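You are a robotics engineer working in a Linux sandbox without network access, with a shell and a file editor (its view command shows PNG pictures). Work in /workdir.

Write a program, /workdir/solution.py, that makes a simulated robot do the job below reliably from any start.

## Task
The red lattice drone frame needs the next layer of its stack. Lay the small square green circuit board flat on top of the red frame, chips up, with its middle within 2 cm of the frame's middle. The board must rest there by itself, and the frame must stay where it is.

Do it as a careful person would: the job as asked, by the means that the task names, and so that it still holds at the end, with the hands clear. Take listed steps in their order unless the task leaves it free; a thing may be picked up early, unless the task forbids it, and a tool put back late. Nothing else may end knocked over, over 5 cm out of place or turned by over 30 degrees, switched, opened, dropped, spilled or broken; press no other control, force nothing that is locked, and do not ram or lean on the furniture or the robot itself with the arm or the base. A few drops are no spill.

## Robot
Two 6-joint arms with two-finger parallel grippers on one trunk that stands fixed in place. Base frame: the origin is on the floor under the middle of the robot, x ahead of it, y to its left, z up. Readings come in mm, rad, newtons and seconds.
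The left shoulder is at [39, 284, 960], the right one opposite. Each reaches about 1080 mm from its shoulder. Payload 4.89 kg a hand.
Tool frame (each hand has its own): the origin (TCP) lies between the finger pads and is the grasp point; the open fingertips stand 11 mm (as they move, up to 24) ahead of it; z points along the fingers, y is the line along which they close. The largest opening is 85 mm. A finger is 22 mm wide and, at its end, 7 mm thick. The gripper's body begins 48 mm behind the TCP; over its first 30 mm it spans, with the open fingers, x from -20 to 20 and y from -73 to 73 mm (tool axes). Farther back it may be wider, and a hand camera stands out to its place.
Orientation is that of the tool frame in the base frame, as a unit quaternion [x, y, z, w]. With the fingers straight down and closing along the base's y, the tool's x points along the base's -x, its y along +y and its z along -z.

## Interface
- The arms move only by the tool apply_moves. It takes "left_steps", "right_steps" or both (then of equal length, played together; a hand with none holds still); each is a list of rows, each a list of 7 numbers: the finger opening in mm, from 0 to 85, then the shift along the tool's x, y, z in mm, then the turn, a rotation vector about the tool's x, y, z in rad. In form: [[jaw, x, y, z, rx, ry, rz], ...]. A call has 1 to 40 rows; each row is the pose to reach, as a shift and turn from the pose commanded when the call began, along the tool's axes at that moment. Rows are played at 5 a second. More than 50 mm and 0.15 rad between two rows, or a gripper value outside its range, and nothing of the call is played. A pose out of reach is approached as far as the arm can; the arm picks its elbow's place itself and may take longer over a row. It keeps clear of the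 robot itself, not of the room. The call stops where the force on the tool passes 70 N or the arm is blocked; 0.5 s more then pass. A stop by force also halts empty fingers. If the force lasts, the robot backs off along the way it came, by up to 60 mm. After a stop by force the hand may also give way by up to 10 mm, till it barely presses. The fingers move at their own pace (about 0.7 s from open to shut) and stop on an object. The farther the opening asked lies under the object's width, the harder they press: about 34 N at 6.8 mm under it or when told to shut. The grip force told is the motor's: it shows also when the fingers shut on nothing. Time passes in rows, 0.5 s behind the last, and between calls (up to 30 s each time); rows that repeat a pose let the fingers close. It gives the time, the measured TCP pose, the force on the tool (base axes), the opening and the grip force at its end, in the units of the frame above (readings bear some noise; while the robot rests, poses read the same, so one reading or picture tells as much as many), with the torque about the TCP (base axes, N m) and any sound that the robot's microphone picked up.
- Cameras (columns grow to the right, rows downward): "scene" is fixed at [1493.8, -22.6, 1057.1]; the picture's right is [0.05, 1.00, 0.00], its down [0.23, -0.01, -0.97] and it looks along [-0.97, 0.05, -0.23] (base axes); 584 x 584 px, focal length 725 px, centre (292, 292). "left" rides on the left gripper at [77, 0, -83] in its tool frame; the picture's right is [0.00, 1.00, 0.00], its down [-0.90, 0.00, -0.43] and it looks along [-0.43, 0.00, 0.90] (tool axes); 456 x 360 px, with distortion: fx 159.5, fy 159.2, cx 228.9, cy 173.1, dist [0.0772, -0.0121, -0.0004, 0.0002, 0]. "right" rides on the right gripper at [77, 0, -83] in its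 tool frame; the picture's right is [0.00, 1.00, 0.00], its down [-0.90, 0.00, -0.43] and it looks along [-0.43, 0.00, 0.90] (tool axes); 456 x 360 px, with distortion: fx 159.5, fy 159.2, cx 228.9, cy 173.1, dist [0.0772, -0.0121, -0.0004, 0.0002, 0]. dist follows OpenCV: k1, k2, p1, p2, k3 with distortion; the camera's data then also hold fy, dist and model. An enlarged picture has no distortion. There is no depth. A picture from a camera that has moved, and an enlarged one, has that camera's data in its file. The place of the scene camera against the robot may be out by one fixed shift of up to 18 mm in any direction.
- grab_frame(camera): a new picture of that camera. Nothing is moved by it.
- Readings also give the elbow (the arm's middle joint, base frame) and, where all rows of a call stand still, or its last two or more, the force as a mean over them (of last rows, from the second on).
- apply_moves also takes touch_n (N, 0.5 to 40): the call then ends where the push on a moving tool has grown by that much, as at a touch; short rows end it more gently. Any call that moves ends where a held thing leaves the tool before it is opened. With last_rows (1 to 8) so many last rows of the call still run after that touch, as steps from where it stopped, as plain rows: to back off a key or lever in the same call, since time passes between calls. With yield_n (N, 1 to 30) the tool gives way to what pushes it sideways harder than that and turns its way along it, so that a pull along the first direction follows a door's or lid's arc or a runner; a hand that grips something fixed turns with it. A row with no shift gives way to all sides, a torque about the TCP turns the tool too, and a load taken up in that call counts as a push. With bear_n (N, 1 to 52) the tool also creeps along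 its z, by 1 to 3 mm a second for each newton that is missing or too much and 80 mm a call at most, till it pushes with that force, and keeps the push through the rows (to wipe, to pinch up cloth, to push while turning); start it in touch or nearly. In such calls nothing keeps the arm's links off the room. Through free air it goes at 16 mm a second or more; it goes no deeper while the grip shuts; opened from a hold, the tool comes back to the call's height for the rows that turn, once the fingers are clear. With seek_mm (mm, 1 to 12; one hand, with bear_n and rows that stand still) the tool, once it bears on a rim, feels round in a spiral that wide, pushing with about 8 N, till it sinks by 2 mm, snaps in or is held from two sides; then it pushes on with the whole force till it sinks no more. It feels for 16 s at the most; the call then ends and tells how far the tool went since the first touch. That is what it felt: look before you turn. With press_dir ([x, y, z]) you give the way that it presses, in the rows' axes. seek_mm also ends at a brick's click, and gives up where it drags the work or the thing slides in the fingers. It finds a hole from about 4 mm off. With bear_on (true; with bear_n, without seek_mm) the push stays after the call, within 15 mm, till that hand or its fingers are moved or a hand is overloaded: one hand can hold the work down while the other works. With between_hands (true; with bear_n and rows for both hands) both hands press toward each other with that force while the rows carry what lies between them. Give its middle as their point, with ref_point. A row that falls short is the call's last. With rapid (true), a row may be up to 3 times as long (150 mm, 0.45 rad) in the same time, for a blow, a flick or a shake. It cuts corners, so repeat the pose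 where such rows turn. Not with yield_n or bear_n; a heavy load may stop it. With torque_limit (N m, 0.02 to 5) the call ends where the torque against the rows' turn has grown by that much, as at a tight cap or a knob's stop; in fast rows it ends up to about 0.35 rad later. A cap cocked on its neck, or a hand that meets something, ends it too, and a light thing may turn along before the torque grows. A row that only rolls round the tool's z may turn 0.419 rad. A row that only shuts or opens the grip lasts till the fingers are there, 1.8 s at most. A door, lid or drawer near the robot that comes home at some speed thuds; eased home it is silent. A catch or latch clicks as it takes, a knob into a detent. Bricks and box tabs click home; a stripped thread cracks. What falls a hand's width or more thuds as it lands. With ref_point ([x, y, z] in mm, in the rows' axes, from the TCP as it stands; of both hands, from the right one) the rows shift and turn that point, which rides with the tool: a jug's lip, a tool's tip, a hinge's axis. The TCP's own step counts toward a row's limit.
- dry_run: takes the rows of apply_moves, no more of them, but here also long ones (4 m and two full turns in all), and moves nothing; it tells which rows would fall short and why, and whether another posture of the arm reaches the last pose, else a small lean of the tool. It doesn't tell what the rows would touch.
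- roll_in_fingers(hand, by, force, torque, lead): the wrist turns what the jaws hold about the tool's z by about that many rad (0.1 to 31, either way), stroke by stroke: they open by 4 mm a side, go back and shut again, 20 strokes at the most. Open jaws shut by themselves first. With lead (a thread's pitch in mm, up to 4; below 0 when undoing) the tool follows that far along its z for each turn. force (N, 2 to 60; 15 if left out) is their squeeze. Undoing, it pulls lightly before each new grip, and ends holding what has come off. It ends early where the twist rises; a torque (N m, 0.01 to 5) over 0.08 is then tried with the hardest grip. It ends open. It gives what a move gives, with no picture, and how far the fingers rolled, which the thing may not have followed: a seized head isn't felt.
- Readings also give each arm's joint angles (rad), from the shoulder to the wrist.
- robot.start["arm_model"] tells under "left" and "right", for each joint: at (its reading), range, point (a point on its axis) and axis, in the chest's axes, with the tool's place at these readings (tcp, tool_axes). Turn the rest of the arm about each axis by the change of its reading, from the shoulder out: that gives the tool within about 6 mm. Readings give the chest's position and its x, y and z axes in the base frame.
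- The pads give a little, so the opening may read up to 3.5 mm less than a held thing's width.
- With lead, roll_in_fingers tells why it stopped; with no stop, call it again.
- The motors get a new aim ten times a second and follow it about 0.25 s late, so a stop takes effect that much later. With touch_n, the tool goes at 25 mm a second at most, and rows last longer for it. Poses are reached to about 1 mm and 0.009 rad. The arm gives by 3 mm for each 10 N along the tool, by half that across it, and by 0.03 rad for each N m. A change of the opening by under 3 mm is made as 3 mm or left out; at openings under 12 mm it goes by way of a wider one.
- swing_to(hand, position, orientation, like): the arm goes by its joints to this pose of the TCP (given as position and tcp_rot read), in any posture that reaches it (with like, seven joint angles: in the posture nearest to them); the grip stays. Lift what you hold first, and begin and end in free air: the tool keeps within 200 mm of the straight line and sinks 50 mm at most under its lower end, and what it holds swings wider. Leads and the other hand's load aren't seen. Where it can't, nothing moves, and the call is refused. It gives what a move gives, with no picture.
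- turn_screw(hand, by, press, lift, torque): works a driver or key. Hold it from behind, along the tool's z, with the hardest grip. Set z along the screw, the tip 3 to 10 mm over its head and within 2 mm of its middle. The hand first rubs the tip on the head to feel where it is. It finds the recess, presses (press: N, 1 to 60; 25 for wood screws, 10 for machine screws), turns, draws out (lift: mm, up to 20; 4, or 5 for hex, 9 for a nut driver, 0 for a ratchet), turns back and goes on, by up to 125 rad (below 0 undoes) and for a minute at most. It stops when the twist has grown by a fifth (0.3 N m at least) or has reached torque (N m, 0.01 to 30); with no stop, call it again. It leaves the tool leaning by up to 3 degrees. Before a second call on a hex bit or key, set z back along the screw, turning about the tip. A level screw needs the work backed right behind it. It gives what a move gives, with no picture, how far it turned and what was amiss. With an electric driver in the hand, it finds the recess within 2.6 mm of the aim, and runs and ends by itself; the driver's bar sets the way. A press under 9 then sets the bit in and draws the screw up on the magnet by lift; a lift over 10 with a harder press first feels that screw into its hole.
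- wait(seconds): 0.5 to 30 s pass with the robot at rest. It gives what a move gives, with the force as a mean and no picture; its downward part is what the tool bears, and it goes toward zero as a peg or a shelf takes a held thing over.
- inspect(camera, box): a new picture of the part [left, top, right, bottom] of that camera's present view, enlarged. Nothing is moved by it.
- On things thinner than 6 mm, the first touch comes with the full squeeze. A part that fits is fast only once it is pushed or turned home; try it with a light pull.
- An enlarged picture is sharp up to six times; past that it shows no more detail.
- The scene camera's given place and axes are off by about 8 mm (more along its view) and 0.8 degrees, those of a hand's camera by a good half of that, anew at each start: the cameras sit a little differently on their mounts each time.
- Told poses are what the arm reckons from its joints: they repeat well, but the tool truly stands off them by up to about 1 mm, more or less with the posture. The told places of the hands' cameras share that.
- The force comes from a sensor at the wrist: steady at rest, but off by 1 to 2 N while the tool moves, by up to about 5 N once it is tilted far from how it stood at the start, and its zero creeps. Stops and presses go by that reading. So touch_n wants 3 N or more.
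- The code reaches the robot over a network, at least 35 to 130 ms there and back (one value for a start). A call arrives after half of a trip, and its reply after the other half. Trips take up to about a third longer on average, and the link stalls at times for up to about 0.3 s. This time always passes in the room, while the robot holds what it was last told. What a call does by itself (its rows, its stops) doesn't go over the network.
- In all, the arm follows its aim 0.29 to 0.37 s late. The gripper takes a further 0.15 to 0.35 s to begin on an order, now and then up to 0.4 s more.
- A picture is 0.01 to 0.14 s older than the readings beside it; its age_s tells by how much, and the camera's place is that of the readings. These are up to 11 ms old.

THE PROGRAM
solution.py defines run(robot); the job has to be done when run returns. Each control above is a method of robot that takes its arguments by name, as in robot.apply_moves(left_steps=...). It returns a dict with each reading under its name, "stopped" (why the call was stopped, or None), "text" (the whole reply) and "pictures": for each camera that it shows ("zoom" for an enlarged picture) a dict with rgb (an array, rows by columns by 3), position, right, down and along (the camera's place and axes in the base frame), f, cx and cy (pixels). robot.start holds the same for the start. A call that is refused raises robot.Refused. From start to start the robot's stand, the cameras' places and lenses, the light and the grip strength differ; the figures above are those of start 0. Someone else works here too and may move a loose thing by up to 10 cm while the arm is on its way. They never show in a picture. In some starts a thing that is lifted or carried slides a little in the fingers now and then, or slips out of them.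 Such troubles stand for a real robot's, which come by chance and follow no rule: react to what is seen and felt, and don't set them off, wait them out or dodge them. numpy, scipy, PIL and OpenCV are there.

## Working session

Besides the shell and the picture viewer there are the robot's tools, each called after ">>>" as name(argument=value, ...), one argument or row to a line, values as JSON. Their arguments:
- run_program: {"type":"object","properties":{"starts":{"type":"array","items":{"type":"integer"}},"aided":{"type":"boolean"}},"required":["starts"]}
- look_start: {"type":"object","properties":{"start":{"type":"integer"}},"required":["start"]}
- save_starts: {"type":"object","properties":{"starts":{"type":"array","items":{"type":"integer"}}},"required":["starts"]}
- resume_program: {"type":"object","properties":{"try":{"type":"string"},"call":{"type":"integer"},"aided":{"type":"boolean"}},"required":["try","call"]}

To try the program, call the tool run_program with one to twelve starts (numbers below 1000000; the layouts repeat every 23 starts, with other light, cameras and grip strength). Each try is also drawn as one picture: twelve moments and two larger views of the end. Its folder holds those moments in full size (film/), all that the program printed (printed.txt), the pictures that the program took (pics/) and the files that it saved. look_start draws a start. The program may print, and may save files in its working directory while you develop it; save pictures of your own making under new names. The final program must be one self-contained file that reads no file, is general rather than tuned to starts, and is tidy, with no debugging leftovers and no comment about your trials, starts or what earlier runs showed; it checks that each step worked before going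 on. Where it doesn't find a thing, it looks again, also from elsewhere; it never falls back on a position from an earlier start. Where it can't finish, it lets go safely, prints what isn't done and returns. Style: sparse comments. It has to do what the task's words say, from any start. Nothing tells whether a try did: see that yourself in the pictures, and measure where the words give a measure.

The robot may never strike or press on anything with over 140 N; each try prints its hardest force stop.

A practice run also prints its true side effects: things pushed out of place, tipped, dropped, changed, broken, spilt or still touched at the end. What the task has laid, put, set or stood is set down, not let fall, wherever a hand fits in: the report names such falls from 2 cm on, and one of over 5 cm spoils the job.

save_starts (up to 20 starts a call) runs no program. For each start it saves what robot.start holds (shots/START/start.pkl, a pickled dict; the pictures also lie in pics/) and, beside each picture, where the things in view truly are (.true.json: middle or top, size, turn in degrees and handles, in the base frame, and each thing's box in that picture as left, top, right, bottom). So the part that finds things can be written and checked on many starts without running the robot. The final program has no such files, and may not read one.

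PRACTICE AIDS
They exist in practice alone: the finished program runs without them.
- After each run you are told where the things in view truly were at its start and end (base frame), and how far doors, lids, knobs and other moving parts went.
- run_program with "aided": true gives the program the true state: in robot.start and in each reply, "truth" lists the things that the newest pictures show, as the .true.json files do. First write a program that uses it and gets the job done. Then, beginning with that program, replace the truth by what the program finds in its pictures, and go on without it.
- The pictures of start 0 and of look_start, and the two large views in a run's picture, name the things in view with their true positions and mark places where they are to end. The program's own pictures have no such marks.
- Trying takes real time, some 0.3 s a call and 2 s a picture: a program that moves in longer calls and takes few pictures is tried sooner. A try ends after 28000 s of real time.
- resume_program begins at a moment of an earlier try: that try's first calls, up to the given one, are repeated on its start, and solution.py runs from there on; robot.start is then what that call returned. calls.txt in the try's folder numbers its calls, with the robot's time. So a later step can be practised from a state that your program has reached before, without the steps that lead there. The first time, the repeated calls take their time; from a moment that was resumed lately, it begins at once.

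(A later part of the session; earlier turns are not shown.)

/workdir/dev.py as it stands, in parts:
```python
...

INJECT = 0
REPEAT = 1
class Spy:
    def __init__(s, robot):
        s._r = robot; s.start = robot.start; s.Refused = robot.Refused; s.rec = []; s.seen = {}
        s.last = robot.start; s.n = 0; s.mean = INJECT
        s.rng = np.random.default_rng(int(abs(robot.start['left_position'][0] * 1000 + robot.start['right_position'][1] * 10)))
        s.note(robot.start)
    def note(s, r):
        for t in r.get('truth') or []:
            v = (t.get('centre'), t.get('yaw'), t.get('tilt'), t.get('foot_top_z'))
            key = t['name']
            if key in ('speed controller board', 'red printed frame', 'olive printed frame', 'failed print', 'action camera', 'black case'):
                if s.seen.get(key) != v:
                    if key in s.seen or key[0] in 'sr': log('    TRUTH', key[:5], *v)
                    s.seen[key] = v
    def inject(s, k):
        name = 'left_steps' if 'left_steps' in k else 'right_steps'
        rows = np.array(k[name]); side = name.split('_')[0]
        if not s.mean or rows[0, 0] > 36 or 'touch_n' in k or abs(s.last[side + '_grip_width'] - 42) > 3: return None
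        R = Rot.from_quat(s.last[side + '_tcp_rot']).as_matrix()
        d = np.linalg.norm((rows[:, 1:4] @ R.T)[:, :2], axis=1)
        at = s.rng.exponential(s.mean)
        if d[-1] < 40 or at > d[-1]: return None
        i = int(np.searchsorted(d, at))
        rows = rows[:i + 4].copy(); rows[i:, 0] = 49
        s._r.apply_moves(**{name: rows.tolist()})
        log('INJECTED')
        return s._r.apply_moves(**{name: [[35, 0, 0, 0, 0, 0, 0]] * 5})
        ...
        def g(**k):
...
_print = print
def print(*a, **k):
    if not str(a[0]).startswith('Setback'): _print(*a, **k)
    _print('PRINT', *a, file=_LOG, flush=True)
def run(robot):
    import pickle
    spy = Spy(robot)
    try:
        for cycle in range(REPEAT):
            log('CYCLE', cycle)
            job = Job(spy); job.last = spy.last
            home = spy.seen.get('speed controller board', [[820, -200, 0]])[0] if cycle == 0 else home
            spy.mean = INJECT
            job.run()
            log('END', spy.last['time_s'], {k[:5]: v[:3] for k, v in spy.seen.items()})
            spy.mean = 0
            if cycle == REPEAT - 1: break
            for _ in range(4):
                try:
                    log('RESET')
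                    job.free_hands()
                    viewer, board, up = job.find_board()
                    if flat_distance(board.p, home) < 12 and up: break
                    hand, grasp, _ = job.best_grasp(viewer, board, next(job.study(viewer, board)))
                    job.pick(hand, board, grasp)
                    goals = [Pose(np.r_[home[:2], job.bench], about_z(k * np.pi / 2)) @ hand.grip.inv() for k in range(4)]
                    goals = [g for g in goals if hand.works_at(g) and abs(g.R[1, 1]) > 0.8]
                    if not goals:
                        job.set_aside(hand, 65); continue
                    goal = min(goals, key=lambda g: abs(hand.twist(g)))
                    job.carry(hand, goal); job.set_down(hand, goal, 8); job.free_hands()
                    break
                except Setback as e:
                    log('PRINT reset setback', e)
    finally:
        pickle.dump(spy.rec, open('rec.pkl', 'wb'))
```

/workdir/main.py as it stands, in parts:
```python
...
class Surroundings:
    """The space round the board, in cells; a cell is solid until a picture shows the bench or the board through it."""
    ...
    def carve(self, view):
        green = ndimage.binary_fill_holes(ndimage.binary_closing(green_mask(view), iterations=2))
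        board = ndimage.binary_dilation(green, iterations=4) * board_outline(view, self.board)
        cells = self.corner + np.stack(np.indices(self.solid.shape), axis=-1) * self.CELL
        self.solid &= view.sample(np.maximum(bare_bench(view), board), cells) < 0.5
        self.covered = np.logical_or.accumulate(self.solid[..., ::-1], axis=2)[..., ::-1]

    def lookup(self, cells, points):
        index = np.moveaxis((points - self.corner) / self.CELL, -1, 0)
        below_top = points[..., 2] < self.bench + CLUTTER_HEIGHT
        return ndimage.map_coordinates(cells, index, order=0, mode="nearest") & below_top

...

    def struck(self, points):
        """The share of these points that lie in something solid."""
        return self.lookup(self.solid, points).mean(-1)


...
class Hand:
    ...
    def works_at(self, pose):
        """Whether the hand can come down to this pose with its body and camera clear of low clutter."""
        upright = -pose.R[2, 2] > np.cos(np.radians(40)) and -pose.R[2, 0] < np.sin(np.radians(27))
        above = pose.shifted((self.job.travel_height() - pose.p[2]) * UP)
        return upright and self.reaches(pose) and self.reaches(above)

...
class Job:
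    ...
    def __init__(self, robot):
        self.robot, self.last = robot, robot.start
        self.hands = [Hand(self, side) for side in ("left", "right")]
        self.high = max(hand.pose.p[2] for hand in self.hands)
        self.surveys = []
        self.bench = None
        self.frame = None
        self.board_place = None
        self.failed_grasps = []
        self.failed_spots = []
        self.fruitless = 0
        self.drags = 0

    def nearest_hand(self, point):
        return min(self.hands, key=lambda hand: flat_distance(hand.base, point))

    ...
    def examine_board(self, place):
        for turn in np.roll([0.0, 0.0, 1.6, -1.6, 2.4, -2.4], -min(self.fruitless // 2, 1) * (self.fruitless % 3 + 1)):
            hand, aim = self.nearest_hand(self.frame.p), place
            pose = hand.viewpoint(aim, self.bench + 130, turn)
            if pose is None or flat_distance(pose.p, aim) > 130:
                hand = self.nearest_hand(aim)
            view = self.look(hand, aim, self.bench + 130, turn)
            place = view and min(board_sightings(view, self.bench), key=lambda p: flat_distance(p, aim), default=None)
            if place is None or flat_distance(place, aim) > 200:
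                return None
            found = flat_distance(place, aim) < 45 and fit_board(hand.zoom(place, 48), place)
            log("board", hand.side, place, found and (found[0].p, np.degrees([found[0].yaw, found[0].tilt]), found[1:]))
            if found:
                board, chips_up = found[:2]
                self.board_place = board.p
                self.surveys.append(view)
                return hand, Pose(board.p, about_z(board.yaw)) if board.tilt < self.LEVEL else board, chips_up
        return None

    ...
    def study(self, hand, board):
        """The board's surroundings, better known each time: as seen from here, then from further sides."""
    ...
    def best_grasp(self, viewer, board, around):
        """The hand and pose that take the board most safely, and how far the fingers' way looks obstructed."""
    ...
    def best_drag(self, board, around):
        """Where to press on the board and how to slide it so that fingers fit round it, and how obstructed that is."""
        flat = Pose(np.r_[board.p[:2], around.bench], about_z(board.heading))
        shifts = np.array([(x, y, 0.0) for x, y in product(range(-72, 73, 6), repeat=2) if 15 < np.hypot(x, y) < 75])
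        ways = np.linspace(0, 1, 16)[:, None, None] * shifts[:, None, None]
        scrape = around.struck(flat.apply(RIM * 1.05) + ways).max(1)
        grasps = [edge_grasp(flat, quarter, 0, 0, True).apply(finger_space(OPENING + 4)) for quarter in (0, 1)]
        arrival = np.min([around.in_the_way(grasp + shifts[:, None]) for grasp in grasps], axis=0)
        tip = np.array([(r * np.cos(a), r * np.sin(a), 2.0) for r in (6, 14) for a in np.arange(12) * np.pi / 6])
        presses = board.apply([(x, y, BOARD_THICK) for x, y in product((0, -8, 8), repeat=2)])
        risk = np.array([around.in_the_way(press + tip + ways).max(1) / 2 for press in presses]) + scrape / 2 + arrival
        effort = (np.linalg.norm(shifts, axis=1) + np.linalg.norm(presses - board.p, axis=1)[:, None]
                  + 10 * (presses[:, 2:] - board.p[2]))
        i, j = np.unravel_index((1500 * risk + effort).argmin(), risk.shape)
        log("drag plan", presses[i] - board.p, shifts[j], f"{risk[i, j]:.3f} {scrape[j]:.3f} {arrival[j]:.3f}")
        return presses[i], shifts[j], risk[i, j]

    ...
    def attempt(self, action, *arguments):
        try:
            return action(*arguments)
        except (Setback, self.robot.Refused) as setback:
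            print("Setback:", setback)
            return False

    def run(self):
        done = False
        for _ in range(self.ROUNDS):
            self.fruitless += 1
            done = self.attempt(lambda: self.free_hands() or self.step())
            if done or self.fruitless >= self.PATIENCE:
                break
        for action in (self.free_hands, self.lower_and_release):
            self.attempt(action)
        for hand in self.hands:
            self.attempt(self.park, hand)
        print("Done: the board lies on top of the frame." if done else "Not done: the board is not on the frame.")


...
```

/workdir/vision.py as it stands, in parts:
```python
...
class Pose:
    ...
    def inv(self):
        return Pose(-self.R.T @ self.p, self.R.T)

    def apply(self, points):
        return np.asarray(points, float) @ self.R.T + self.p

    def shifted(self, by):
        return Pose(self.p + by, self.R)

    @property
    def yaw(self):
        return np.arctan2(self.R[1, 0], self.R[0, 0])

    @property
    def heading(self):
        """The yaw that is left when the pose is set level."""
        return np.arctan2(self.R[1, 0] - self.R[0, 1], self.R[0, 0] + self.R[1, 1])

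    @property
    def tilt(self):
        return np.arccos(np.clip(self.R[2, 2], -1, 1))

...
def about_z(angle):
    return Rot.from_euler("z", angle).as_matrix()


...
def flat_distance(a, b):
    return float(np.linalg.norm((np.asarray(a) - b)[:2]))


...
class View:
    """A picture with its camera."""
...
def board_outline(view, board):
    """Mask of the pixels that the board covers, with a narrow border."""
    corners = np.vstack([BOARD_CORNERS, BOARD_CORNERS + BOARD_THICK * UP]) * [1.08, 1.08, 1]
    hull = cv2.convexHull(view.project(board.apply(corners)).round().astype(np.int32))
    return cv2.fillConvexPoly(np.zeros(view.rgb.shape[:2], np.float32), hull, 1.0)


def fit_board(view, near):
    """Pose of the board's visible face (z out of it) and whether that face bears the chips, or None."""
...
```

```bash
cd /workdir && python - <<'EOF'
def rep(s, a, b):
    assert s.count(a) == 1, (s.count(a), a)
    return s.replace(a, b)
def span(s, a, b, new):
    i = s.index(a); j = s.index(b, i)
    return s[:i] + new + s[j:]
m = open('main.py').read()
m = span(m, "        for turn in np.roll([0.0, 0.0", "            hand, aim = self.nearest_hand(self.frame.p)", '''        turns = np.roll([0.0, 1.6, -1.6, 2.4, -2.4], -(self.setbacks % 3))
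        for turn in (turns[0], *turns):
''')
m = m.replace("board.heading)", "board.yaw)")
m = rep(m, "            self.fruitless += 1\n", "")
m = m.replace("self.fruitless", "self.setbacks")
m = rep(m, '''            print("Setback:", setback)
''', '''            print("Setback:", setback)
            self.setbacks += self.last_was_carry
''') if False else m
m = rep(m, '''            print("Setback:", setback)
''', '''            print("Setback:", setback)
            self.setbacks += 1
''')
m = rep(m, "-(self.setbacks % 3))", "-(max(self.setbacks - 1, 0) % 3))")
open('main.py', 'w').write(m)
v = open('vision.py').read()
v = span(v, "    @property\n    def yaw(self):", "    @property\n    def tilt", '''    @property
    def yaw(self):
        return np.arctan2(self.R[1, 0] - self.R[0, 1], self.R[0, 0] + self.R[1, 1])

''')
open('vision.py', 'w').write(v)
d = open('dev.py').read()
d = rep(d, "        at = s.rng.exponential(s.mean)\n        if d[-1] < 40 or at > d[-1]: return None\n",
 "        if d[-1] < 40: return None\n        at = s.rng.uniform(*FIRST) * d[-1] if s.n == 0 else s.rng.exponential(s.mean)\n        s.n += 1\n        if at > d[-1]: return None\n")
d = rep(d, "spy.mean = INJECT\n", "spy.mean = INJECT; spy.n = 0\n")
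d = rep(d, "REPEAT = 1\n", "REPEAT = 3\nFIRST = (0.45, 0.75)\nSEED = 1\n")
d = rep(d, "[1] * 10)))", "[1] * 10)) + SEED)")
d = rep(d, "INJECT = 0 ", "INJECT = 600 ")
d = rep(d, "                    log('PRINT reset setback', e)\n", "                    log('PRINT reset setback', e)\n            job.attempt(job.free_hands)\n            for h in job.hands: job.attempt(job.park, h)\n")
open('dev.py', 'w').write(d)
EOF
cat vision.py main.py dev.py > solution.py && cat > /tmp/t/off.py <<'EOF'
import sys, pickle, time, os; os.chdir('/tmp/t')
src = open('/workdir/solution.py').read(); exec(compile(src, 'S', 'exec'))
def log(*a): _print(*a)
class R: pass
def test(run, start, idx_fit, idx_views):
    r = R(); r.start = pickle.load(open(f'/workdir/shots/{start}/start.pkl', 'rb')); job = Job(r); job.bench = 749.5
    rec = pickle.load(open(f'/workdir/runs/{run}/rec.pkl', 'rb'))
    V = lambda i: View(list(rec[i][2].values())[0])
    t = rec[idx_fit][3]['speed controller board']; red = rec[idx_fit][3]['red printed frame']
    job.frame = Pose(np.r_[red[0][:2], 749.5], np.eye(3))
    b = fit_board(V(idx_fit), np.array(t[0]))[0]; b = Pose(b.p, about_z(b.yaw)) if b.tilt < 0.11 else b
    around = Surroundings(b, b.p[2] if b.level else 745)
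    for i in idx_views:
        v = V(i); f = fit_board(v, b.p)
        if f: v.origin = v.origin + b.p - f[0].p
        t0 = time.time(); around.carve(v); t1 = time.time()
        job.best_grasp(job.hands[0], b, around); t2 = time.time()
        job.best_drag(b, around); _print('times', round(t1 - t0, 2), round(t2 - t1, 2), round(time.time() - t2, 2))
    h = around.covered.sum(2); im = cv2.applyColorMap((h * 23).astype(np.uint8), cv2.COLORMAP_JET)
    return cv2.resize(np.hstack([im, np.repeat((~around.solid[:, :, :1]).astype(np.uint8) * 255, 3, 2)]), None, fx=3, fy=3, interpolation=0)
ims = [test('015_start0', 0, 15, [16, 18]), test('015_start4', 4, 15, [16, 18])]
cv2.imwrite('/workdir/my/show.png', np.hstack(ims))
EOF
python /tmp/t/off.py
```

```text
grasp left 25.6931200643852 0.618 [861.3  -6.  762.8] [3.6 0.  0. ]
drag plan [8.  0.5 3. ] [-42.   6.   0.] 0.525 0.536 0.028
times 0.04 0.05 0.09
grasp left 8.936070523893227 0.194 [855.   -0.4 762.8] [-86.4   0.    0. ]
drag plan [ 8.5 -7.5  3. ] [12. 36.  0.] 0.205 0.161 0.042
times 0.03 0.05 0.08
grasp left 13.95925529181684 0.257 [867.9 123.6 769.8] [-92.6  16.    0. ]
drag plan [0. 0. 3.] [-48.  12.   0.] 0.317 0.232 0.035
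times 0.03 0.05 0.07
grasp left 5.625921958483507 0.049 [867.9 123.6 769.8] [-92.6  16.    0. ]
drag plan [-8.   0.4  3. ] [-48.   6.   0.] 0.077 0.071 0.000
times 0.03 0.05 0.08Traceback (most recent call last):
  File "<stdin>", line 37, in <module>
  File "<stdin>", line 2, in rep
AssertionError: (0, 'INJECT = 0 ')
```

View /workdir/my/show.png

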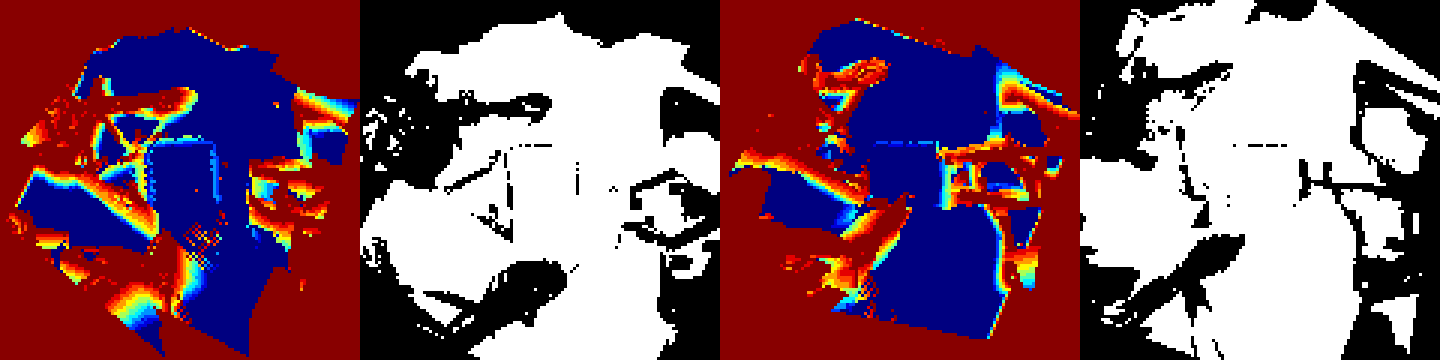

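```bash
cd /workdir && python - <<'EOF'
def rep(s, a, b):
    assert s.count(a) == 1, (s.count(a), a)
    return s.replace(a, b)
m = open('main.py').read()
m = rep(m, "iterations=4) * board_outline", "iterations=6) * board_outline")
m = rep(m, '''    def struck(self, points):
        """The share of these points that lie in something solid."""
        return self.lookup(self.solid, points).mean(-1)
''', '''    def struck(self, points):
        """The share of these points that lie in something low."""
        return self.lookup(self.solid[..., :3].any(2, keepdims=True), points).mean(-1)
''')
open('main.py', 'w').write(m)
v = open('vision.py').read()
v = rep(v, "[1.08, 1.08, 1]", "[1.16, 1.16, 1]")
open('vision.py', 'w').write(v)
d = open('dev.py').read()
d = rep(d, "        at = s.rng.exponential(s.mean)\n        if d[-1] < 40 or at > d[-1]: return None\n",
 "        if d[-1] < 40: return None\n        at = s.rng.uniform(*FIRST) * d[-1] if s.n == 0 else s.rng.exponential(s.mean)\n        s.n += 1\n        if at > d[-1]: return None\n")
d = rep(d, "spy.mean = INJECT\n", "spy.mean = INJECT; spy.n = 0\n")
d = rep(d, "REPEAT = 1\n", "REPEAT = 3\nFIRST = (0.4, 0.7)\nSEED = 1\n")
d = rep(d, "[1] * 10)))", "[1] * 10)) + SEED)")
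d = rep(d, "INJECT = 0\n", "INJECT = 600\n")
d = rep(d, "                    log('PRINT reset setback', e)\n", "                    log('PRINT reset setback', e)\n            job.attempt(job.free_hands)\n            for h in job.hands: job.attempt(job.park, h)\n")
d = rep(d, "if flat_distance(board.p, home) < 12 and up: break", "if flat_distance(board.p, home) < 25 and up: break")
d = rep(d, "goals = [g for g in goals if hand.works_at(g) and abs(g.R[1, 1]) > 0.8]", "goals = [g for g in goals if hand.works_at(g)]")
d = rep(d, "goals = [Pose(np.r_[home[:2], job.bench], about_z(k * np.pi / 2)) @ hand.grip.inv() for k in range(4)]", "goals = [Pose(np.r_[home[:2], job.bench] - [8, 0, 0], about_z(k * np.pi / 2)) @ hand.grip.inv() for k in range(4)]")
d = rep(d, "                    hand, grasp, _ = job.best_grasp(viewer, board, next(job.study(viewer, board)))\n",
"""                    for around in job.study(viewer, board): pass
                    fb = Pose(np.r_[home[:2], job.bench], np.eye(3))
                    orig = job.seat_pose
                    job.seat_pose = lambda h, g: next((p for p in (Pose(fb.p, about_z(k * np.pi / 2)) @ g.inv() for k in range(4)) if h.works_at(p)), None)
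                    hand, grasp, _ = job.best_grasp(viewer, board, around)
""")
open('dev.py', 'w').write(d)
EOF
cat vision.py main.py dev.py > solution.py && python /tmp/t/off.py | grep -v times
```

```text
grasp left 20.243909216937364 0.458 [854.6   5.6 762.8] [-86.4   0.    0. ]
drag plan [7.5 8.5 3. ] [-48.   6.   0.] 0.354 0.500 0.021
grasp left 4.213848301671003 0.076 [855.   -0.4 762.8] [-86.4   0.    0. ]
drag plan [7.5 8.5 3. ] [-36.  -6.   0.] 0.199 0.357 0.000
grasp left 8.676982801847341 0.146 [867.9 123.4 769.1] [-92.6   8.    0. ]
drag plan [-7.6  8.4  3. ] [-36.   0.   0.] 0.087 0.036 0.049
grasp left 4.237033069594618 0.014 [867.9 123.6 769.8] [-92.6  16.    0. ]
drag plan [-8.   0.4  3. ] [-42.   6.   0.] 0.018 0.036 0.000
```

>>> run_program(
  starts=[0,2,3,4,7,8],
  aided=true,
)

```text
start 0: the program ran to its end; ended at 458 s after 301 calls; force stops 0; side effects: none; picture: runs/017_start0/film.png
truly, at the start (base frame, mm): speed controller board middle [820.0, -200.0, 753.0], turned 0.0 degrees; red printed frame middle [875.0, 121.0, 769.0], turned 0.0 degrees; hex driver middle [535.0, 221.0, 759.0], turned 92.0 degrees; nut driver middle [500.0, 202.0, 759.0], turned 86.0 degrees; hex driver middle [570.0, 231.0, 759.0], turned 88.0 degrees; black case lid middle [653.0, -191.0, 761.0], turned to 180.0 degrees (shut 0.0, open 180.0); nut tray middle [525.0, 370.0, 758.0], turned 0.0 degrees; black case zip middle [627.0, 21.0, 770.0], slid to 0.0 (shut 0.0, open 98.0); kitchen scale tare button middle [508.0, 453.0, 769.0], slid to -0.0 (shut 0.0, open 2.0); rolled wrist strap middle [702.0, -99.0, 762.0], turned -6.0 degrees; grey case zip middle [782.0, 235.0, 771.0], slid to -0.0 (shut 0.0, open 143.0);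 black case middle [675.0, -55.0, 766.0], turned -6.0 degrees; failed print middle [771.0, 120.0, 757.0], turned 0.0 degrees; record button middle [735.0, 24.0, 771.0], slid to -0.0 (shut 0.0, open 2.0); action camera middle [732.0, 34.0, 762.0], turned -20.0 degrees; kitchen scale middle [570.0, 495.0, 759.0], turned -90.0 degrees
truly, at the end (base frame, mm): speed controller board middle [869.0, 125.0, 791.0], turned -45.0 degrees; red printed frame middle [874.0, 123.0, 769.0], turned 0.0 degrees; kitchen scale middle [570.0, 495.0, 759.0], turned -90.0 degrees; nut tray middle [525.0, 370.0, 758.0], turned 0.0 degrees; hex driver middle [570.0, 231.0, 759.0], turned 88.0 degrees; hex driver middle [535.0, 221.0, 759.0], turned 92.0 degrees; nut driver middle [500.0, 202.0, 759.0], turned 86.0 degrees; black case lid middle [653.0, -191.0, 761.0], turned to 180.0 degrees (shut 0.0, open 180.0); rear left ducted propeller middle [847.0, 360.0, 780.0], turned to 0.0 degrees (shut 0.0, open 360.0); grey case zip middle [782.0, 235.0, 771.0], slid to -0.0 (shut 0.0, open 143.0)
truly, parts that move: black case lid turns from 0 (shut) to 180 (open) degrees: 180 at the start, 180 to 180 on the way, 180 at the end; black case zip slides from 0 (shut) to 98 (open) mm: 0 at the start, 0 to 0 on the way, 0 at the end; kitchen scale tare button slides from 0 (shut) to 2 (open) mm: -0 at the start, -0 to -0 on the way, -0 at the end; grey case zip slides from 0 (shut) to 143 (open) mm: -0 at the start, -0 to -0 on the way, -0 at the end; record button slides from 0 (shut) to 2 (open) mm: -0 at the start, -0 to -0 on the way, -0 at the end; rear right ducted propeller turns from 0 (shut) to 360 (open) degrees: 0 at the start, 0 to 0 on the way, 0 at the end; front right ducted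 propeller turns from 0 (shut) to 360 (open) degrees: 0 at the start, 0 to 0 on the way, 0 at the end; front left yellow propeller turns from 0 (shut) to 360 (open) degrees: 0 at the start, 0 to 0 on the way, 0 at the end
Done: the board lies on top of the frame.
Done: the board lies on top of the frame.
Done: the board lies on top of the frame.

start 2: the program ran to its end; ended at 689 s after 411 calls; force stops 0; side effects: none; picture: runs/017_start2/film.png
truly, at the start (base frame, mm): speed controller board middle [820.0, -150.0, 753.0], turned 0.0 degrees; red printed frame middle [875.0, 171.0, 769.0], turned 0.0 degrees; hex driver middle [570.0, 281.0, 759.0], turned 88.0 degrees; hex driver middle [535.0, 271.0, 759.0], turned 92.0 degrees; nut driver middle [500.0, 252.0, 759.0], turned 86.0 degrees; nut tray middle [525.0, 420.0, 758.0], turned 0.0 degrees; black case zip middle [627.0, 71.0, 770.0], slid to 0.0 (shut 0.0, open 98.0); grey case zip middle [782.0, 285.0, 771.0], slid to -0.0 (shut 0.0, open 143.0); failed print middle [771.0, 170.0, 757.0], turned 0.0 degrees; action camera middle [732.0, 84.0, 762.0], turned -20.0 degrees; kitchen scale tare button middle [508.0, 503.0, 769.0], slid to -0.0 (shut 0.0, open 2.0); rear right ducted propeller middle [846.0, 331.0, 780.0], turned to 0.0 degrees (shut 0.0, open 360.0); kitchen scale middle [570.0, 545.0, 759.0], turned -90.0 degrees; black case middle [675.0, -5.0, 766.0], turned -6.0 degrees; lens hood middle [704.0, 4.0, 765.0], turned -6.0 degrees; rear left ducted propeller middle [847.0, 410.0, 780.0], turned to 0.0 degrees (shut 0.0, open 360.0)
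truly, at the end (base frame, mm): speed controller board middle [872.0, 182.0, 791.0], turned 48.0 degrees; red printed frame middle [876.0, 181.0, 769.0], turned 2.0 degrees; nut tray middle [525.0, 420.0, 758.0], turned 0.0 degrees; kitchen scale middle [570.0, 545.0, 759.0], turned -90.0 degrees; flight battery middle [595.0, 680.0, 765.0], turned 90.0 degrees; flight battery middle [525.0, 700.0, 765.0], turned 90.0 degrees; hex driver middle [570.0, 281.0, 759.0], turned 88.0 degrees; hex driver middle [535.0, 271.0, 759.0], turned 92.0 degrees; nut driver middle [500.0, 252.0, 759.0], turned 86.0 degrees; flight battery middle [665.0, 720.0, 765.0], turned 90.0 degrees; grey case zip middle [782.0, 285.0, 771.0], slid to -0.0 (shut 0.0, open 143.0); rear left ducted propeller middle [847.0, 410.0, 780.0], turned to 0.0 degrees (shut 0.0, open 360.0); grey case lid middle [851.0, 557.0, 760.0], turned to 180.0 degrees (shut 0.0, open 180.0); rear right ducted propeller middle [846.0, 331.0, 780.0], turned to 0.0 degrees (shut 0.0, open 360.0); grey case middle [853.0, 378.0, 767.0], turned 1.0 degrees; black case lid middle [653.0, -141.0, 761.0], turned to 180.0 degrees (shut 0.0, open 180.0)
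truly, parts that move: black case zip slides from 0 (shut) to 98 (open) mm: 0 at the start, 0 to 0 on the way, 0 at the end; grey case zip slides from 0 (shut) to 143 (open) mm: -0 at the start, -0 to -0 on the way, -0 at the end; kitchen scale tare button slides from 0 (shut) to 2 (open) mm: -0 at the start, -0 to -0 on the way, -0 at the end; rear right ducted propeller turns from 0 (shut) to 360 (open) degrees: 0 at the start, 0 to 0 on the way, 0 at the end; rear left ducted propeller turns from 0 (shut) to 360 (open) degrees: 0 at the start, 0 to 0 on the way, 0 at the end; front right ducted propeller turns from 0 (shut) to 360 (open) degrees: 0 at the start, 0 to 0 on the way, 0 at the end; rear left motor turns from 0 (shut) to 360 (open) degrees: -0 at the start, -0 to -0 on the way, -0 at the end; front left yellow propeller turns from 0 (shut) to 360 (open) degrees: 0 at the start, 0 to 0 on the way, 0 at the end
Done: the board lies on top of the frame.
Done: the board lies on top of the frame.
Done: the board lies on top of the frame.

start 3: the program ran to its end; ended at 491 s after 296 calls; force stops 0; side effects: none; picture: runs/017_start3/film.png
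truly, at the start (base frame, mm): speed controller board middle [820.0, -200.0, 753.0], turned 0.0 degrees; red printed frame middle [875.0, 121.0, 769.0], turned 0.0 degrees; black case lid middle [653.0, -191.0, 761.0], turned to 180.0 degrees (shut 0.0, open 180.0); rolled wrist strap middle [702.0, -99.0, 762.0], turned -6.0 degrees; propeller nut middle [907.0, -209.0, 787.0], turned 0.0 degrees; clockwise green propeller middle [917.0, -204.0, 780.0], turned 0.0 degrees; rear right motor middle [907.0, -209.0, 772.0], turned to 0.0 degrees (shut 0.0, open 360.0); black case middle [675.0, -55.0, 766.0], turned -6.0 degrees; lens hood middle [704.0, -46.0, 765.0], turned -6.0 degrees; olive printed frame middle [824.0, -78.0, 762.0], turned 0.0 degrees; rear right ducted propeller middle [846.0, 281.0, 780.0], turned to 0.0 degrees (shut 0.0, open 360.0); hex driver middle [570.0, 231.0, 759.0], turned 88.0 degrees; rear left ducted propeller middle [847.0, 360.0, 780.0], turned to 0.0 degrees (shut 0.0, open 360.0); hex driver middle [535.0, 221.0, 759.0], turned 92.0 degrees; nut tray middle [525.0, 370.0, 758.0], turned 0.0 degrees; ducted mini drone middle [869.0, 320.0, 783.0], turned -1.0 degrees
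truly, at the end (base frame, mm): speed controller board middle [869.0, 127.0, 791.0], turned -45.0 degrees; red printed frame middle [874.0, 125.0, 769.0], turned -1.0 degrees; hex driver middle [570.0, 231.0, 759.0], turned 88.0 degrees; hex driver middle [535.0, 221.0, 759.0], turned 92.0 degrees; nut driver middle [500.0, 202.0, 759.0], turned 86.0 degrees; black case lid middle [653.0, -191.0, 761.0], turned to 180.0 degrees (shut 0.0, open 180.0); rear left ducted propeller middle [847.0, 360.0, 780.0], turned to 0.0 degrees (shut 0.0, open 360.0)
truly, parts that move: black case lid turns from 0 (shut) to 180 (open) degrees: 180 at the start, 180 to 180 on the way, 180 at the end; rear right motor turns from 0 (shut) to 360 (open) degrees: 0 at the start, 0 to 0 on the way, 0 at the end; rear right ducted propeller turns from 0 (shut) to 360 (open) degrees: 0 at the start, 0 to 0 on the way, 0 at the end; rear left ducted propeller turns from 0 (shut) to 360 (open) degrees: 0 at the start, 0 to 0 on the way, 0 at the end; front right ducted propeller turns from 0 (shut) to 360 (open) degrees: 0 at the start, 0 to 0 on the way, 0 at the end; front left ducted propeller turns from 0 (shut) to 360 (open) degrees: 0 at the start, 0 to 0 on the way, 0 at the end; kitchen scale tare button slides from 0 (shut) to 2 (open) mm: -0 at the start, -0 to -0 on the way, -0 at the end; record button slides from 0 (shut) to 2 (open) mm: -0 at the start, -0 to -0 on the way, -0 at the end
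Done: the board lies on top of the frame.
Done: the board lies on top of the frame.
Done: the board lies on top of the frame.

start 4: the program ran to its end; ended at 661 s after 414 calls; force stops 0; side effects: none; picture: runs/017_start4/film.png
truly, at the start (base frame, mm): speed controller board middle [820.0, -100.0, 753.0], turned 0.0 degrees; red printed frame middle [875.0, 221.0, 769.0], turned 0.0 degrees; hex driver middle [570.0, 331.0, 759.0], turned 88.0 degrees; grey case zip middle [782.0, 335.0, 771.0], slid to -0.0 (shut 0.0, open 143.0); hex driver middle [535.0, 321.0, 759.0], turned 92.0 degrees; failed print middle [771.0, 220.0, 757.0], turned 0.0 degrees; black case lid middle [653.0, -91.0, 761.0], turned to 180.0 degrees (shut 0.0, open 180.0); black case zip middle [627.0, 121.0, 770.0], slid to 0.0 (shut 0.0, open 98.0); nut driver middle [500.0, 302.0, 759.0], turned 86.0 degrees; record button middle [735.0, 124.0, 771.0], slid to -0.0 (shut 0.0, open 2.0); rear right ducted propeller middle [846.0, 381.0, 780.0], turned to 0.0 degrees (shut 0.0, open 360.0); action camera middle [732.0, 134.0, 762.0], turned -20.0 degrees; ducted mini drone middle [869.0, 420.0, 783.0], turned -1.0 degrees; nut tray middle [525.0, 470.0, 758.0], turned 0.0 degrees; grey case middle [853.0, 428.0, 767.0], turned 1.0 degrees; front right ducted propeller middle [901.0, 381.0, 780.0], turned to 0.0 degrees (shut 0.0, open 360.0)
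truly, at the end (base frame, mm): speed controller board middle [872.0, 230.0, 791.0], turned -45.0 degrees; red printed frame middle [877.0, 228.0, 769.0], turned 0.0 degrees; hex driver middle [570.0, 331.0, 759.0], turned 88.0 degrees; hex driver middle [535.0, 321.0, 759.0], turned 92.0 degrees; grey case zip middle [782.0, 335.0, 771.0], slid to -0.0 (shut 0.0, open 143.0); rear left ducted propeller middle [847.0, 460.0, 780.0], turned to 0.0 degrees (shut 0.0, open 360.0); rear right ducted propeller middle [846.0, 381.0, 780.0], turned to 0.0 degrees (shut 0.0, open 360.0); grey case middle [853.0, 428.0, 767.0], turned 1.0 degrees; ducted mini drone middle [869.0, 420.0, 783.0], turned -1.0 degrees; failed print middle [771.0, 220.0, 757.0], turned 0.0 degrees; black case zip middle [627.0, 121.0, 770.0], slid to 0.0 (shut 0.0, open 98.0)
truly, parts that move: grey case zip slides from 0 (shut) to 143 (open) mm: -0 at the start, -0 to -0 on the way, -0 at the end; black case lid turns from 0 (shut) to 180 (open) degrees: 180 at the start, 180 to 180 on the way, 180 at the end; black case zip slides from 0 (shut) to 98 (open) mm: 0 at the start, 0 to 0 on the way, 0 at the end; record button slides from 0 (shut) to 2 (open) mm: -0 at the start, -0 to -0 on the way, -0 at the end; rear right ducted propeller turns from 0 (shut) to 360 (open) degrees: 0 at the start, 0 to 0 on the way, 0 at the end; front right ducted propeller turns from 0 (shut) to 360 (open) degrees: 0 at the start, 0 to 0 on the way, 0 at the end; rear left motor turns from 0 (shut) to 360 (open) degrees: -0 at the start, -0.6 to -0 on the way, -0.5 at the end; front left yellow propeller turns from 0 (shut) to 360 (open) degrees: 0 at the start, 0 to 0 on the way, 0 at the end
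Done: the board lies on top of the frame.
Done: the board lies on top of the frame.
Done: the board lies on top of the frame.

start 7: the program ran to its end; ended at 665 s after 419 calls; force stops 0; side effects: none; picture: runs/017_start7/film.png
truly, at the start (base frame, mm): speed controller board middle [820.0, -100.0, 753.0], turned 0.0 degrees; red printed frame middle [875.0, 221.0, 769.0], turned 0.0 degrees; grey case zip middle [782.0, 335.0, 771.0], slid to -0.0 (shut 0.0, open 143.0); black case lid middle [653.0, -91.0, 761.0], turned to 180.0 degrees (shut 0.0, open 180.0); hex driver middle [570.0, 331.0, 759.0], turned 88.0 degrees; rear right ducted propeller middle [846.0, 381.0, 780.0], turned to 0.0 degrees (shut 0.0, open 360.0); hex driver middle [535.0, 321.0, 759.0], turned 92.0 degrees; rear left ducted propeller middle [847.0, 460.0, 780.0], turned to 0.0 degrees (shut 0.0, open 360.0); failed print middle [771.0, 220.0, 757.0], turned 0.0 degrees; ducted mini drone middle [869.0, 420.0, 783.0], turned -1.0 degrees; grey case middle [853.0, 428.0, 767.0], turned 1.0 degrees; nut tray middle [525.0, 470.0, 758.0], turned 0.0 degrees; front right ducted propeller middle [901.0, 381.0, 780.0], turned to 0.0 degrees (shut 0.0, open 360.0); nut driver middle [500.0, 302.0, 759.0], turned 86.0 degrees; front left ducted propeller middle [901.0, 459.0, 780.0], turned to 0.0 degrees (shut 0.0, open 360.0); rolled wrist strap middle [702.0, 1.0, 762.0], turned -6.0 degrees
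truly, at the end (base frame, mm): speed controller board middle [873.0, 228.0, 791.0], turned 134.0 degrees; red printed frame middle [878.0, 227.0, 769.0], turned -1.0 degrees; nut tray middle [525.0, 470.0, 758.0], turned 0.0 degrees; kitchen scale middle [570.0, 595.0, 759.0], turned -90.0 degrees; hex driver middle [570.0, 331.0, 759.0], turned 88.0 degrees; hex driver middle [535.0, 321.0, 759.0], turned 92.0 degrees; nut driver middle [500.0, 302.0, 759.0], turned 86.0 degrees; flight battery middle [595.0, 730.0, 765.0], turned 90.0 degrees; flight battery middle [525.0, 750.0, 765.0], turned 90.0 degrees; grey case zip middle [782.0, 335.0, 771.0], slid to -0.0 (shut 0.0, open 143.0); rear left ducted propeller middle [847.0, 460.0, 780.0], turned to 0.0 degrees (shut 0.0, open 360.0); flight battery middle [665.0, 770.0, 765.0], turned 90.0 degrees; rear right ducted propeller middle [846.0, 381.0, 780.0], turned to 0.0 degrees (shut 0.0, open 360.0); grey case middle [853.0, 428.0, 767.0], turned 1.0 degrees; ducted mini drone middle [869.0, 420.0, 783.0], turned -1.0 degrees; grey case lid middle [851.0, 607.0, 760.0], turned to 180.0 degrees (shut 0.0, open 180.0)
truly, parts that move: grey case zip slides from 0 (shut) to 143 (open) mm: -0 at the start, -0 to -0 on the way, -0 at the end; black case lid turns from 0 (shut) to 180 (open) degrees: 180 at the start, 180 to 180 on the way, 180 at the end; rear right ducted propeller turns from 0 (shut) to 360 (open) degrees: 0 at the start, 0 to 0 on the way, 0 at the end; rear left ducted propeller turns from 0 (shut) to 360 (open) degrees: 0 at the start, 0 to 0 on the way, 0 at the end; front right ducted propeller turns from 0 (shut) to 360 (open) degrees: 0 at the start, 0 to 0 on the way, 0 at the end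; front left ducted propeller turns from 0 (shut) to 360 (open) degrees: 0 at the start, 0 to 0 on the way, 0 at the end; black case zip slides from 0 (shut) to 98 (open) mm: 0 at the start, 0 to 0 on the way, 0 at the end; rear left motor turns from 0 (shut) to 360 (open) degrees: -0 at the start, -22.8 to -0 on the way, -22.8 at the end
Done: the board lies on top of the frame.
Done: the board lies on top of the frame.
Done: the board lies on top of the frame.

start 8: the program ran to its end; ended at 496 s after 307 calls; force stops 0; side effects: none; picture: runs/017_start8/film.png
truly, at the start (base frame, mm): speed controller board middle [820.0, -150.0, 753.0], turned 0.0 degrees; red printed frame middle [875.0, 171.0, 769.0], turned 0.0 degrees; hex driver middle [570.0, 281.0, 759.0], turned 88.0 degrees; hex driver middle [535.0, 271.0, 759.0], turned 92.0 degrees; nut driver middle [500.0, 252.0, 759.0], turned 86.0 degrees; black case lid middle [653.0, -141.0, 761.0], turned to 180.0 degrees (shut 0.0, open 180.0); nut tray middle [525.0, 420.0, 758.0], turned 0.0 degrees; black case zip middle [627.0, 71.0, 770.0], slid to 0.0 (shut 0.0, open 98.0); propeller nut middle [907.0, -159.0, 787.0], turned 0.0 degrees; clockwise green propeller middle [917.0, -154.0, 780.0], turned 0.0 degrees; rear right motor middle [907.0, -159.0, 772.0], turned to 0.0 degrees (shut 0.0, open 360.0); grey case zip middle [782.0, 285.0, 771.0], slid to -0.0 (shut 0.0, open 143.0); kitchen scale tare button middle [508.0, 503.0, 769.0], slid to -0.0 (shut 0.0, open 2.0); failed print middle [771.0, 170.0, 757.0], turned 0.0 degrees; rolled wrist strap middle [702.0, -49.0, 762.0], turned -6.0 degrees; action camera middle [732.0, 84.0, 762.0], turned -20.0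 degrees
truly, at the end (base frame, mm): speed controller board middle [868.0, 180.0, 791.0], turned -134.0 degrees; red printed frame middle [873.0, 178.0, 769.0], turned 1.0 degrees; nut tray middle [525.0, 420.0, 758.0], turned 0.0 degrees; hex driver middle [570.0, 281.0, 759.0], turned 88.0 degrees; hex driver middle [535.0, 271.0, 759.0], turned 92.0 degrees; nut driver middle [500.0, 252.0, 759.0], turned 86.0 degrees; grey case zip middle [782.0, 285.0, 771.0], slid to -0.0 (shut 0.0, open 143.0); rear left ducted propeller middle [847.0, 410.0, 780.0], turned to 0.0 degrees (shut 0.0, open 360.0); rear right ducted propeller middle [846.0, 331.0, 780.0], turned to 0.0 degrees (shut 0.0, open 360.0)
truly, parts that move: black case lid turns from 0 (shut) to 180 (open) degrees: 180 at the start, 180 to 180 on the way, 180 at the end; black case zip slides from 0 (shut) to 98 (open) mm: 0 at the start, 0 to 0 on the way, 0 at the end; rear right motor turns from 0 (shut) to 360 (open) degrees: 0 at the start, 0 to 0 on the way, 0 at the end; grey case zip slides from 0 (shut) to 143 (open) mm: -0 at the start, -0 to -0 on the way, -0 at the end; kitchen scale tare button slides from 0 (shut) to 2 (open) mm: -0 at the start, -0 to -0 on the way, -0 at the end; rear right ducted propeller turns from 0 (shut) to 360 (open) degrees: 0 at the start, 0 to 0 on the way, 0 at the end; rear left ducted propeller turns from 0 (shut) to 360 (open) degrees: 0 at the start, 0 to 0 on the way, 0 at the end; front right ducted propeller turns from 0 (shut) to 360 (open) degrees: 0 at the start, 0 to 0 on the way, 0 at the end
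Done: the board lies on top of the frame.
Done: the board lies on top of the frame.
Done: the board lies on top of the frame.
```

```bash
cd /workdir && python brief.py 017 && ls runs | tail -20
```

```text
== 017_start0
   
    51:DROP(850 -9 753 -11 0) OK | t=95.5 b=869 123 791 45 1 red=875 121 769 0 0 ol=826 -81 762 -4 2 fp=771 120 757 0 0
   
    209:DROP(841 -10 753 -29 0) 
    248:DROP(838 15 753 -32 0) OK | t=272.4 b=868 124 791 -135 1 red=873 123 769 0 0 ol=826 -84 762 -2 2 fp=771 120 757 0 0
   
    402:DROP(844 -6 753 -94 0) 
    442:DROP(862 95 791 -53 4) OK | t=457.5 b=869 125 791 -45 1 red=874 123 769 0 0 ol=825 -86 762 -4 2 fp=771 120 757 0 0
== 017_start2
   
    47:DROP(848 41 759 -16 12) nudge nudge OK | t=157.1 b=870 173 791 45 1 red=875 171 769 0 0 ol=820 -31 762 -2 2 fp=771 170 757 0 0
   
    263:DROP(847 47 752 -113 176) met nudge aside 
    355:DROP(778 63 756 -113 164) notlying nudge aside flip OK | t=544.7 b=871 177 791 46 1 red=875 176 769 0 0 ol=821 -38 762 -8 2 fp=771 170 757 0 0
   
    628:DROP(848 61 753 120 0) OK | t=688.9 b=872 182 791 48 1 red=876 181 769 2 0 ol=821 -37 762 -8 2 fp=771 170 757 0 0
== 017_start3
   
    51:DROP(849 -5 758 -13 11) OK | t=100.5 b=869 123 791 135 1 red=875 121 769 0 0 ol=826 -80 762 0 2 fp=771 120 757 0 0
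   
    209:DROP(848 6 753 41 0) OK | t=253.4 b=869 124 791 45 1 red=873 123 769 0 0 ol=826 -80 762 0 2 fp=771 120 757 0 0
   noplace 
    396:DROP(843 21 753 -1 0) met OK | t=491.3 b=869 127 791 -45 1 red=874 125 769 -1 0 ol=826 -80 762 0 2 fp=771 120 757 0 0
== 017_start4
   
    50:DROP(859 92 758 26 15) met nudge met nudge met nudge 
    254:DROP(853 114 753 3 0) nudge OK | t=355.7 b=869 223 791 46 1 red=875 221 769 0 0 ol=824 20 762 -2 2 fp=771 220 757 0 0
   
    444:DROP(843 105 753 68 0) OK | t=511.9 b=870 227 791 46 1 red=876 226 769 0 0 ol=824 19 762 -1 2 fp=771 220 757 0 0
   
    610:DROP(846 119 753 61 0) OK | t=660.7 b=872 230 791 -45 1 red=877 228 769 0 0 ol=824 19 762 -1 2 fp=771 220 757 0 0
== 017_start7
   
    48:DROP(850 86 760 68 17) nudge OK | t=132.9 b=870 222 791 135 1 red=875 221 769 0 0 ol=824 20 762 -1 2 fp=771 220 757 0 0
   
    244:DROP(870 99 753 -146 0) met nudge OK | t=338.7 b=872 225 791 -135 1 red=876 224 769 -1 0 ol=824 20 762 -1 2 fp=771 220 757 0 0
   
    578:DROP(846 93 758 83 12) aside 
    668:DROP(680 229 753 136 0) OK | t=665.1 b=873 228 791 134 1 red=878 227 769 -1 0 ol=827 20 762 1 2 fp=771 220 757 0 0
== 017_start8
   
    48:DROP(841 -24 777 -17 0) OK | t=88.7 b=870 172 791 45 1 red=875 171 769 0 0 ol=827 -30 762 1 2 fp=771 170 757 0 0
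   
    205:DROP(850 48 753 94 0) nudge OK | t=259.9 b=870 177 791 136 1 red=875 175 769 1 0 ol=827 -33 762 -1 2 fp=771 170 757 0 0
   noplace*2 nudge 
    445:DROP(848 40 753 -162 0) OK | t=495.8 b=868 180 791 -134 1 red=873 178 769 1 0 ol=825 -38 762 1 2 fp=771 170 757 0 0
013_start0
014_start0
014_start1
014_start10
014_start12
014_start13
015_start0
015_start1
015_start2
015_start3
015_start4
015_start5
016_start1
016_start5
017_start0
017_start2
017_start3
017_start4
017_start7
017_start8
```

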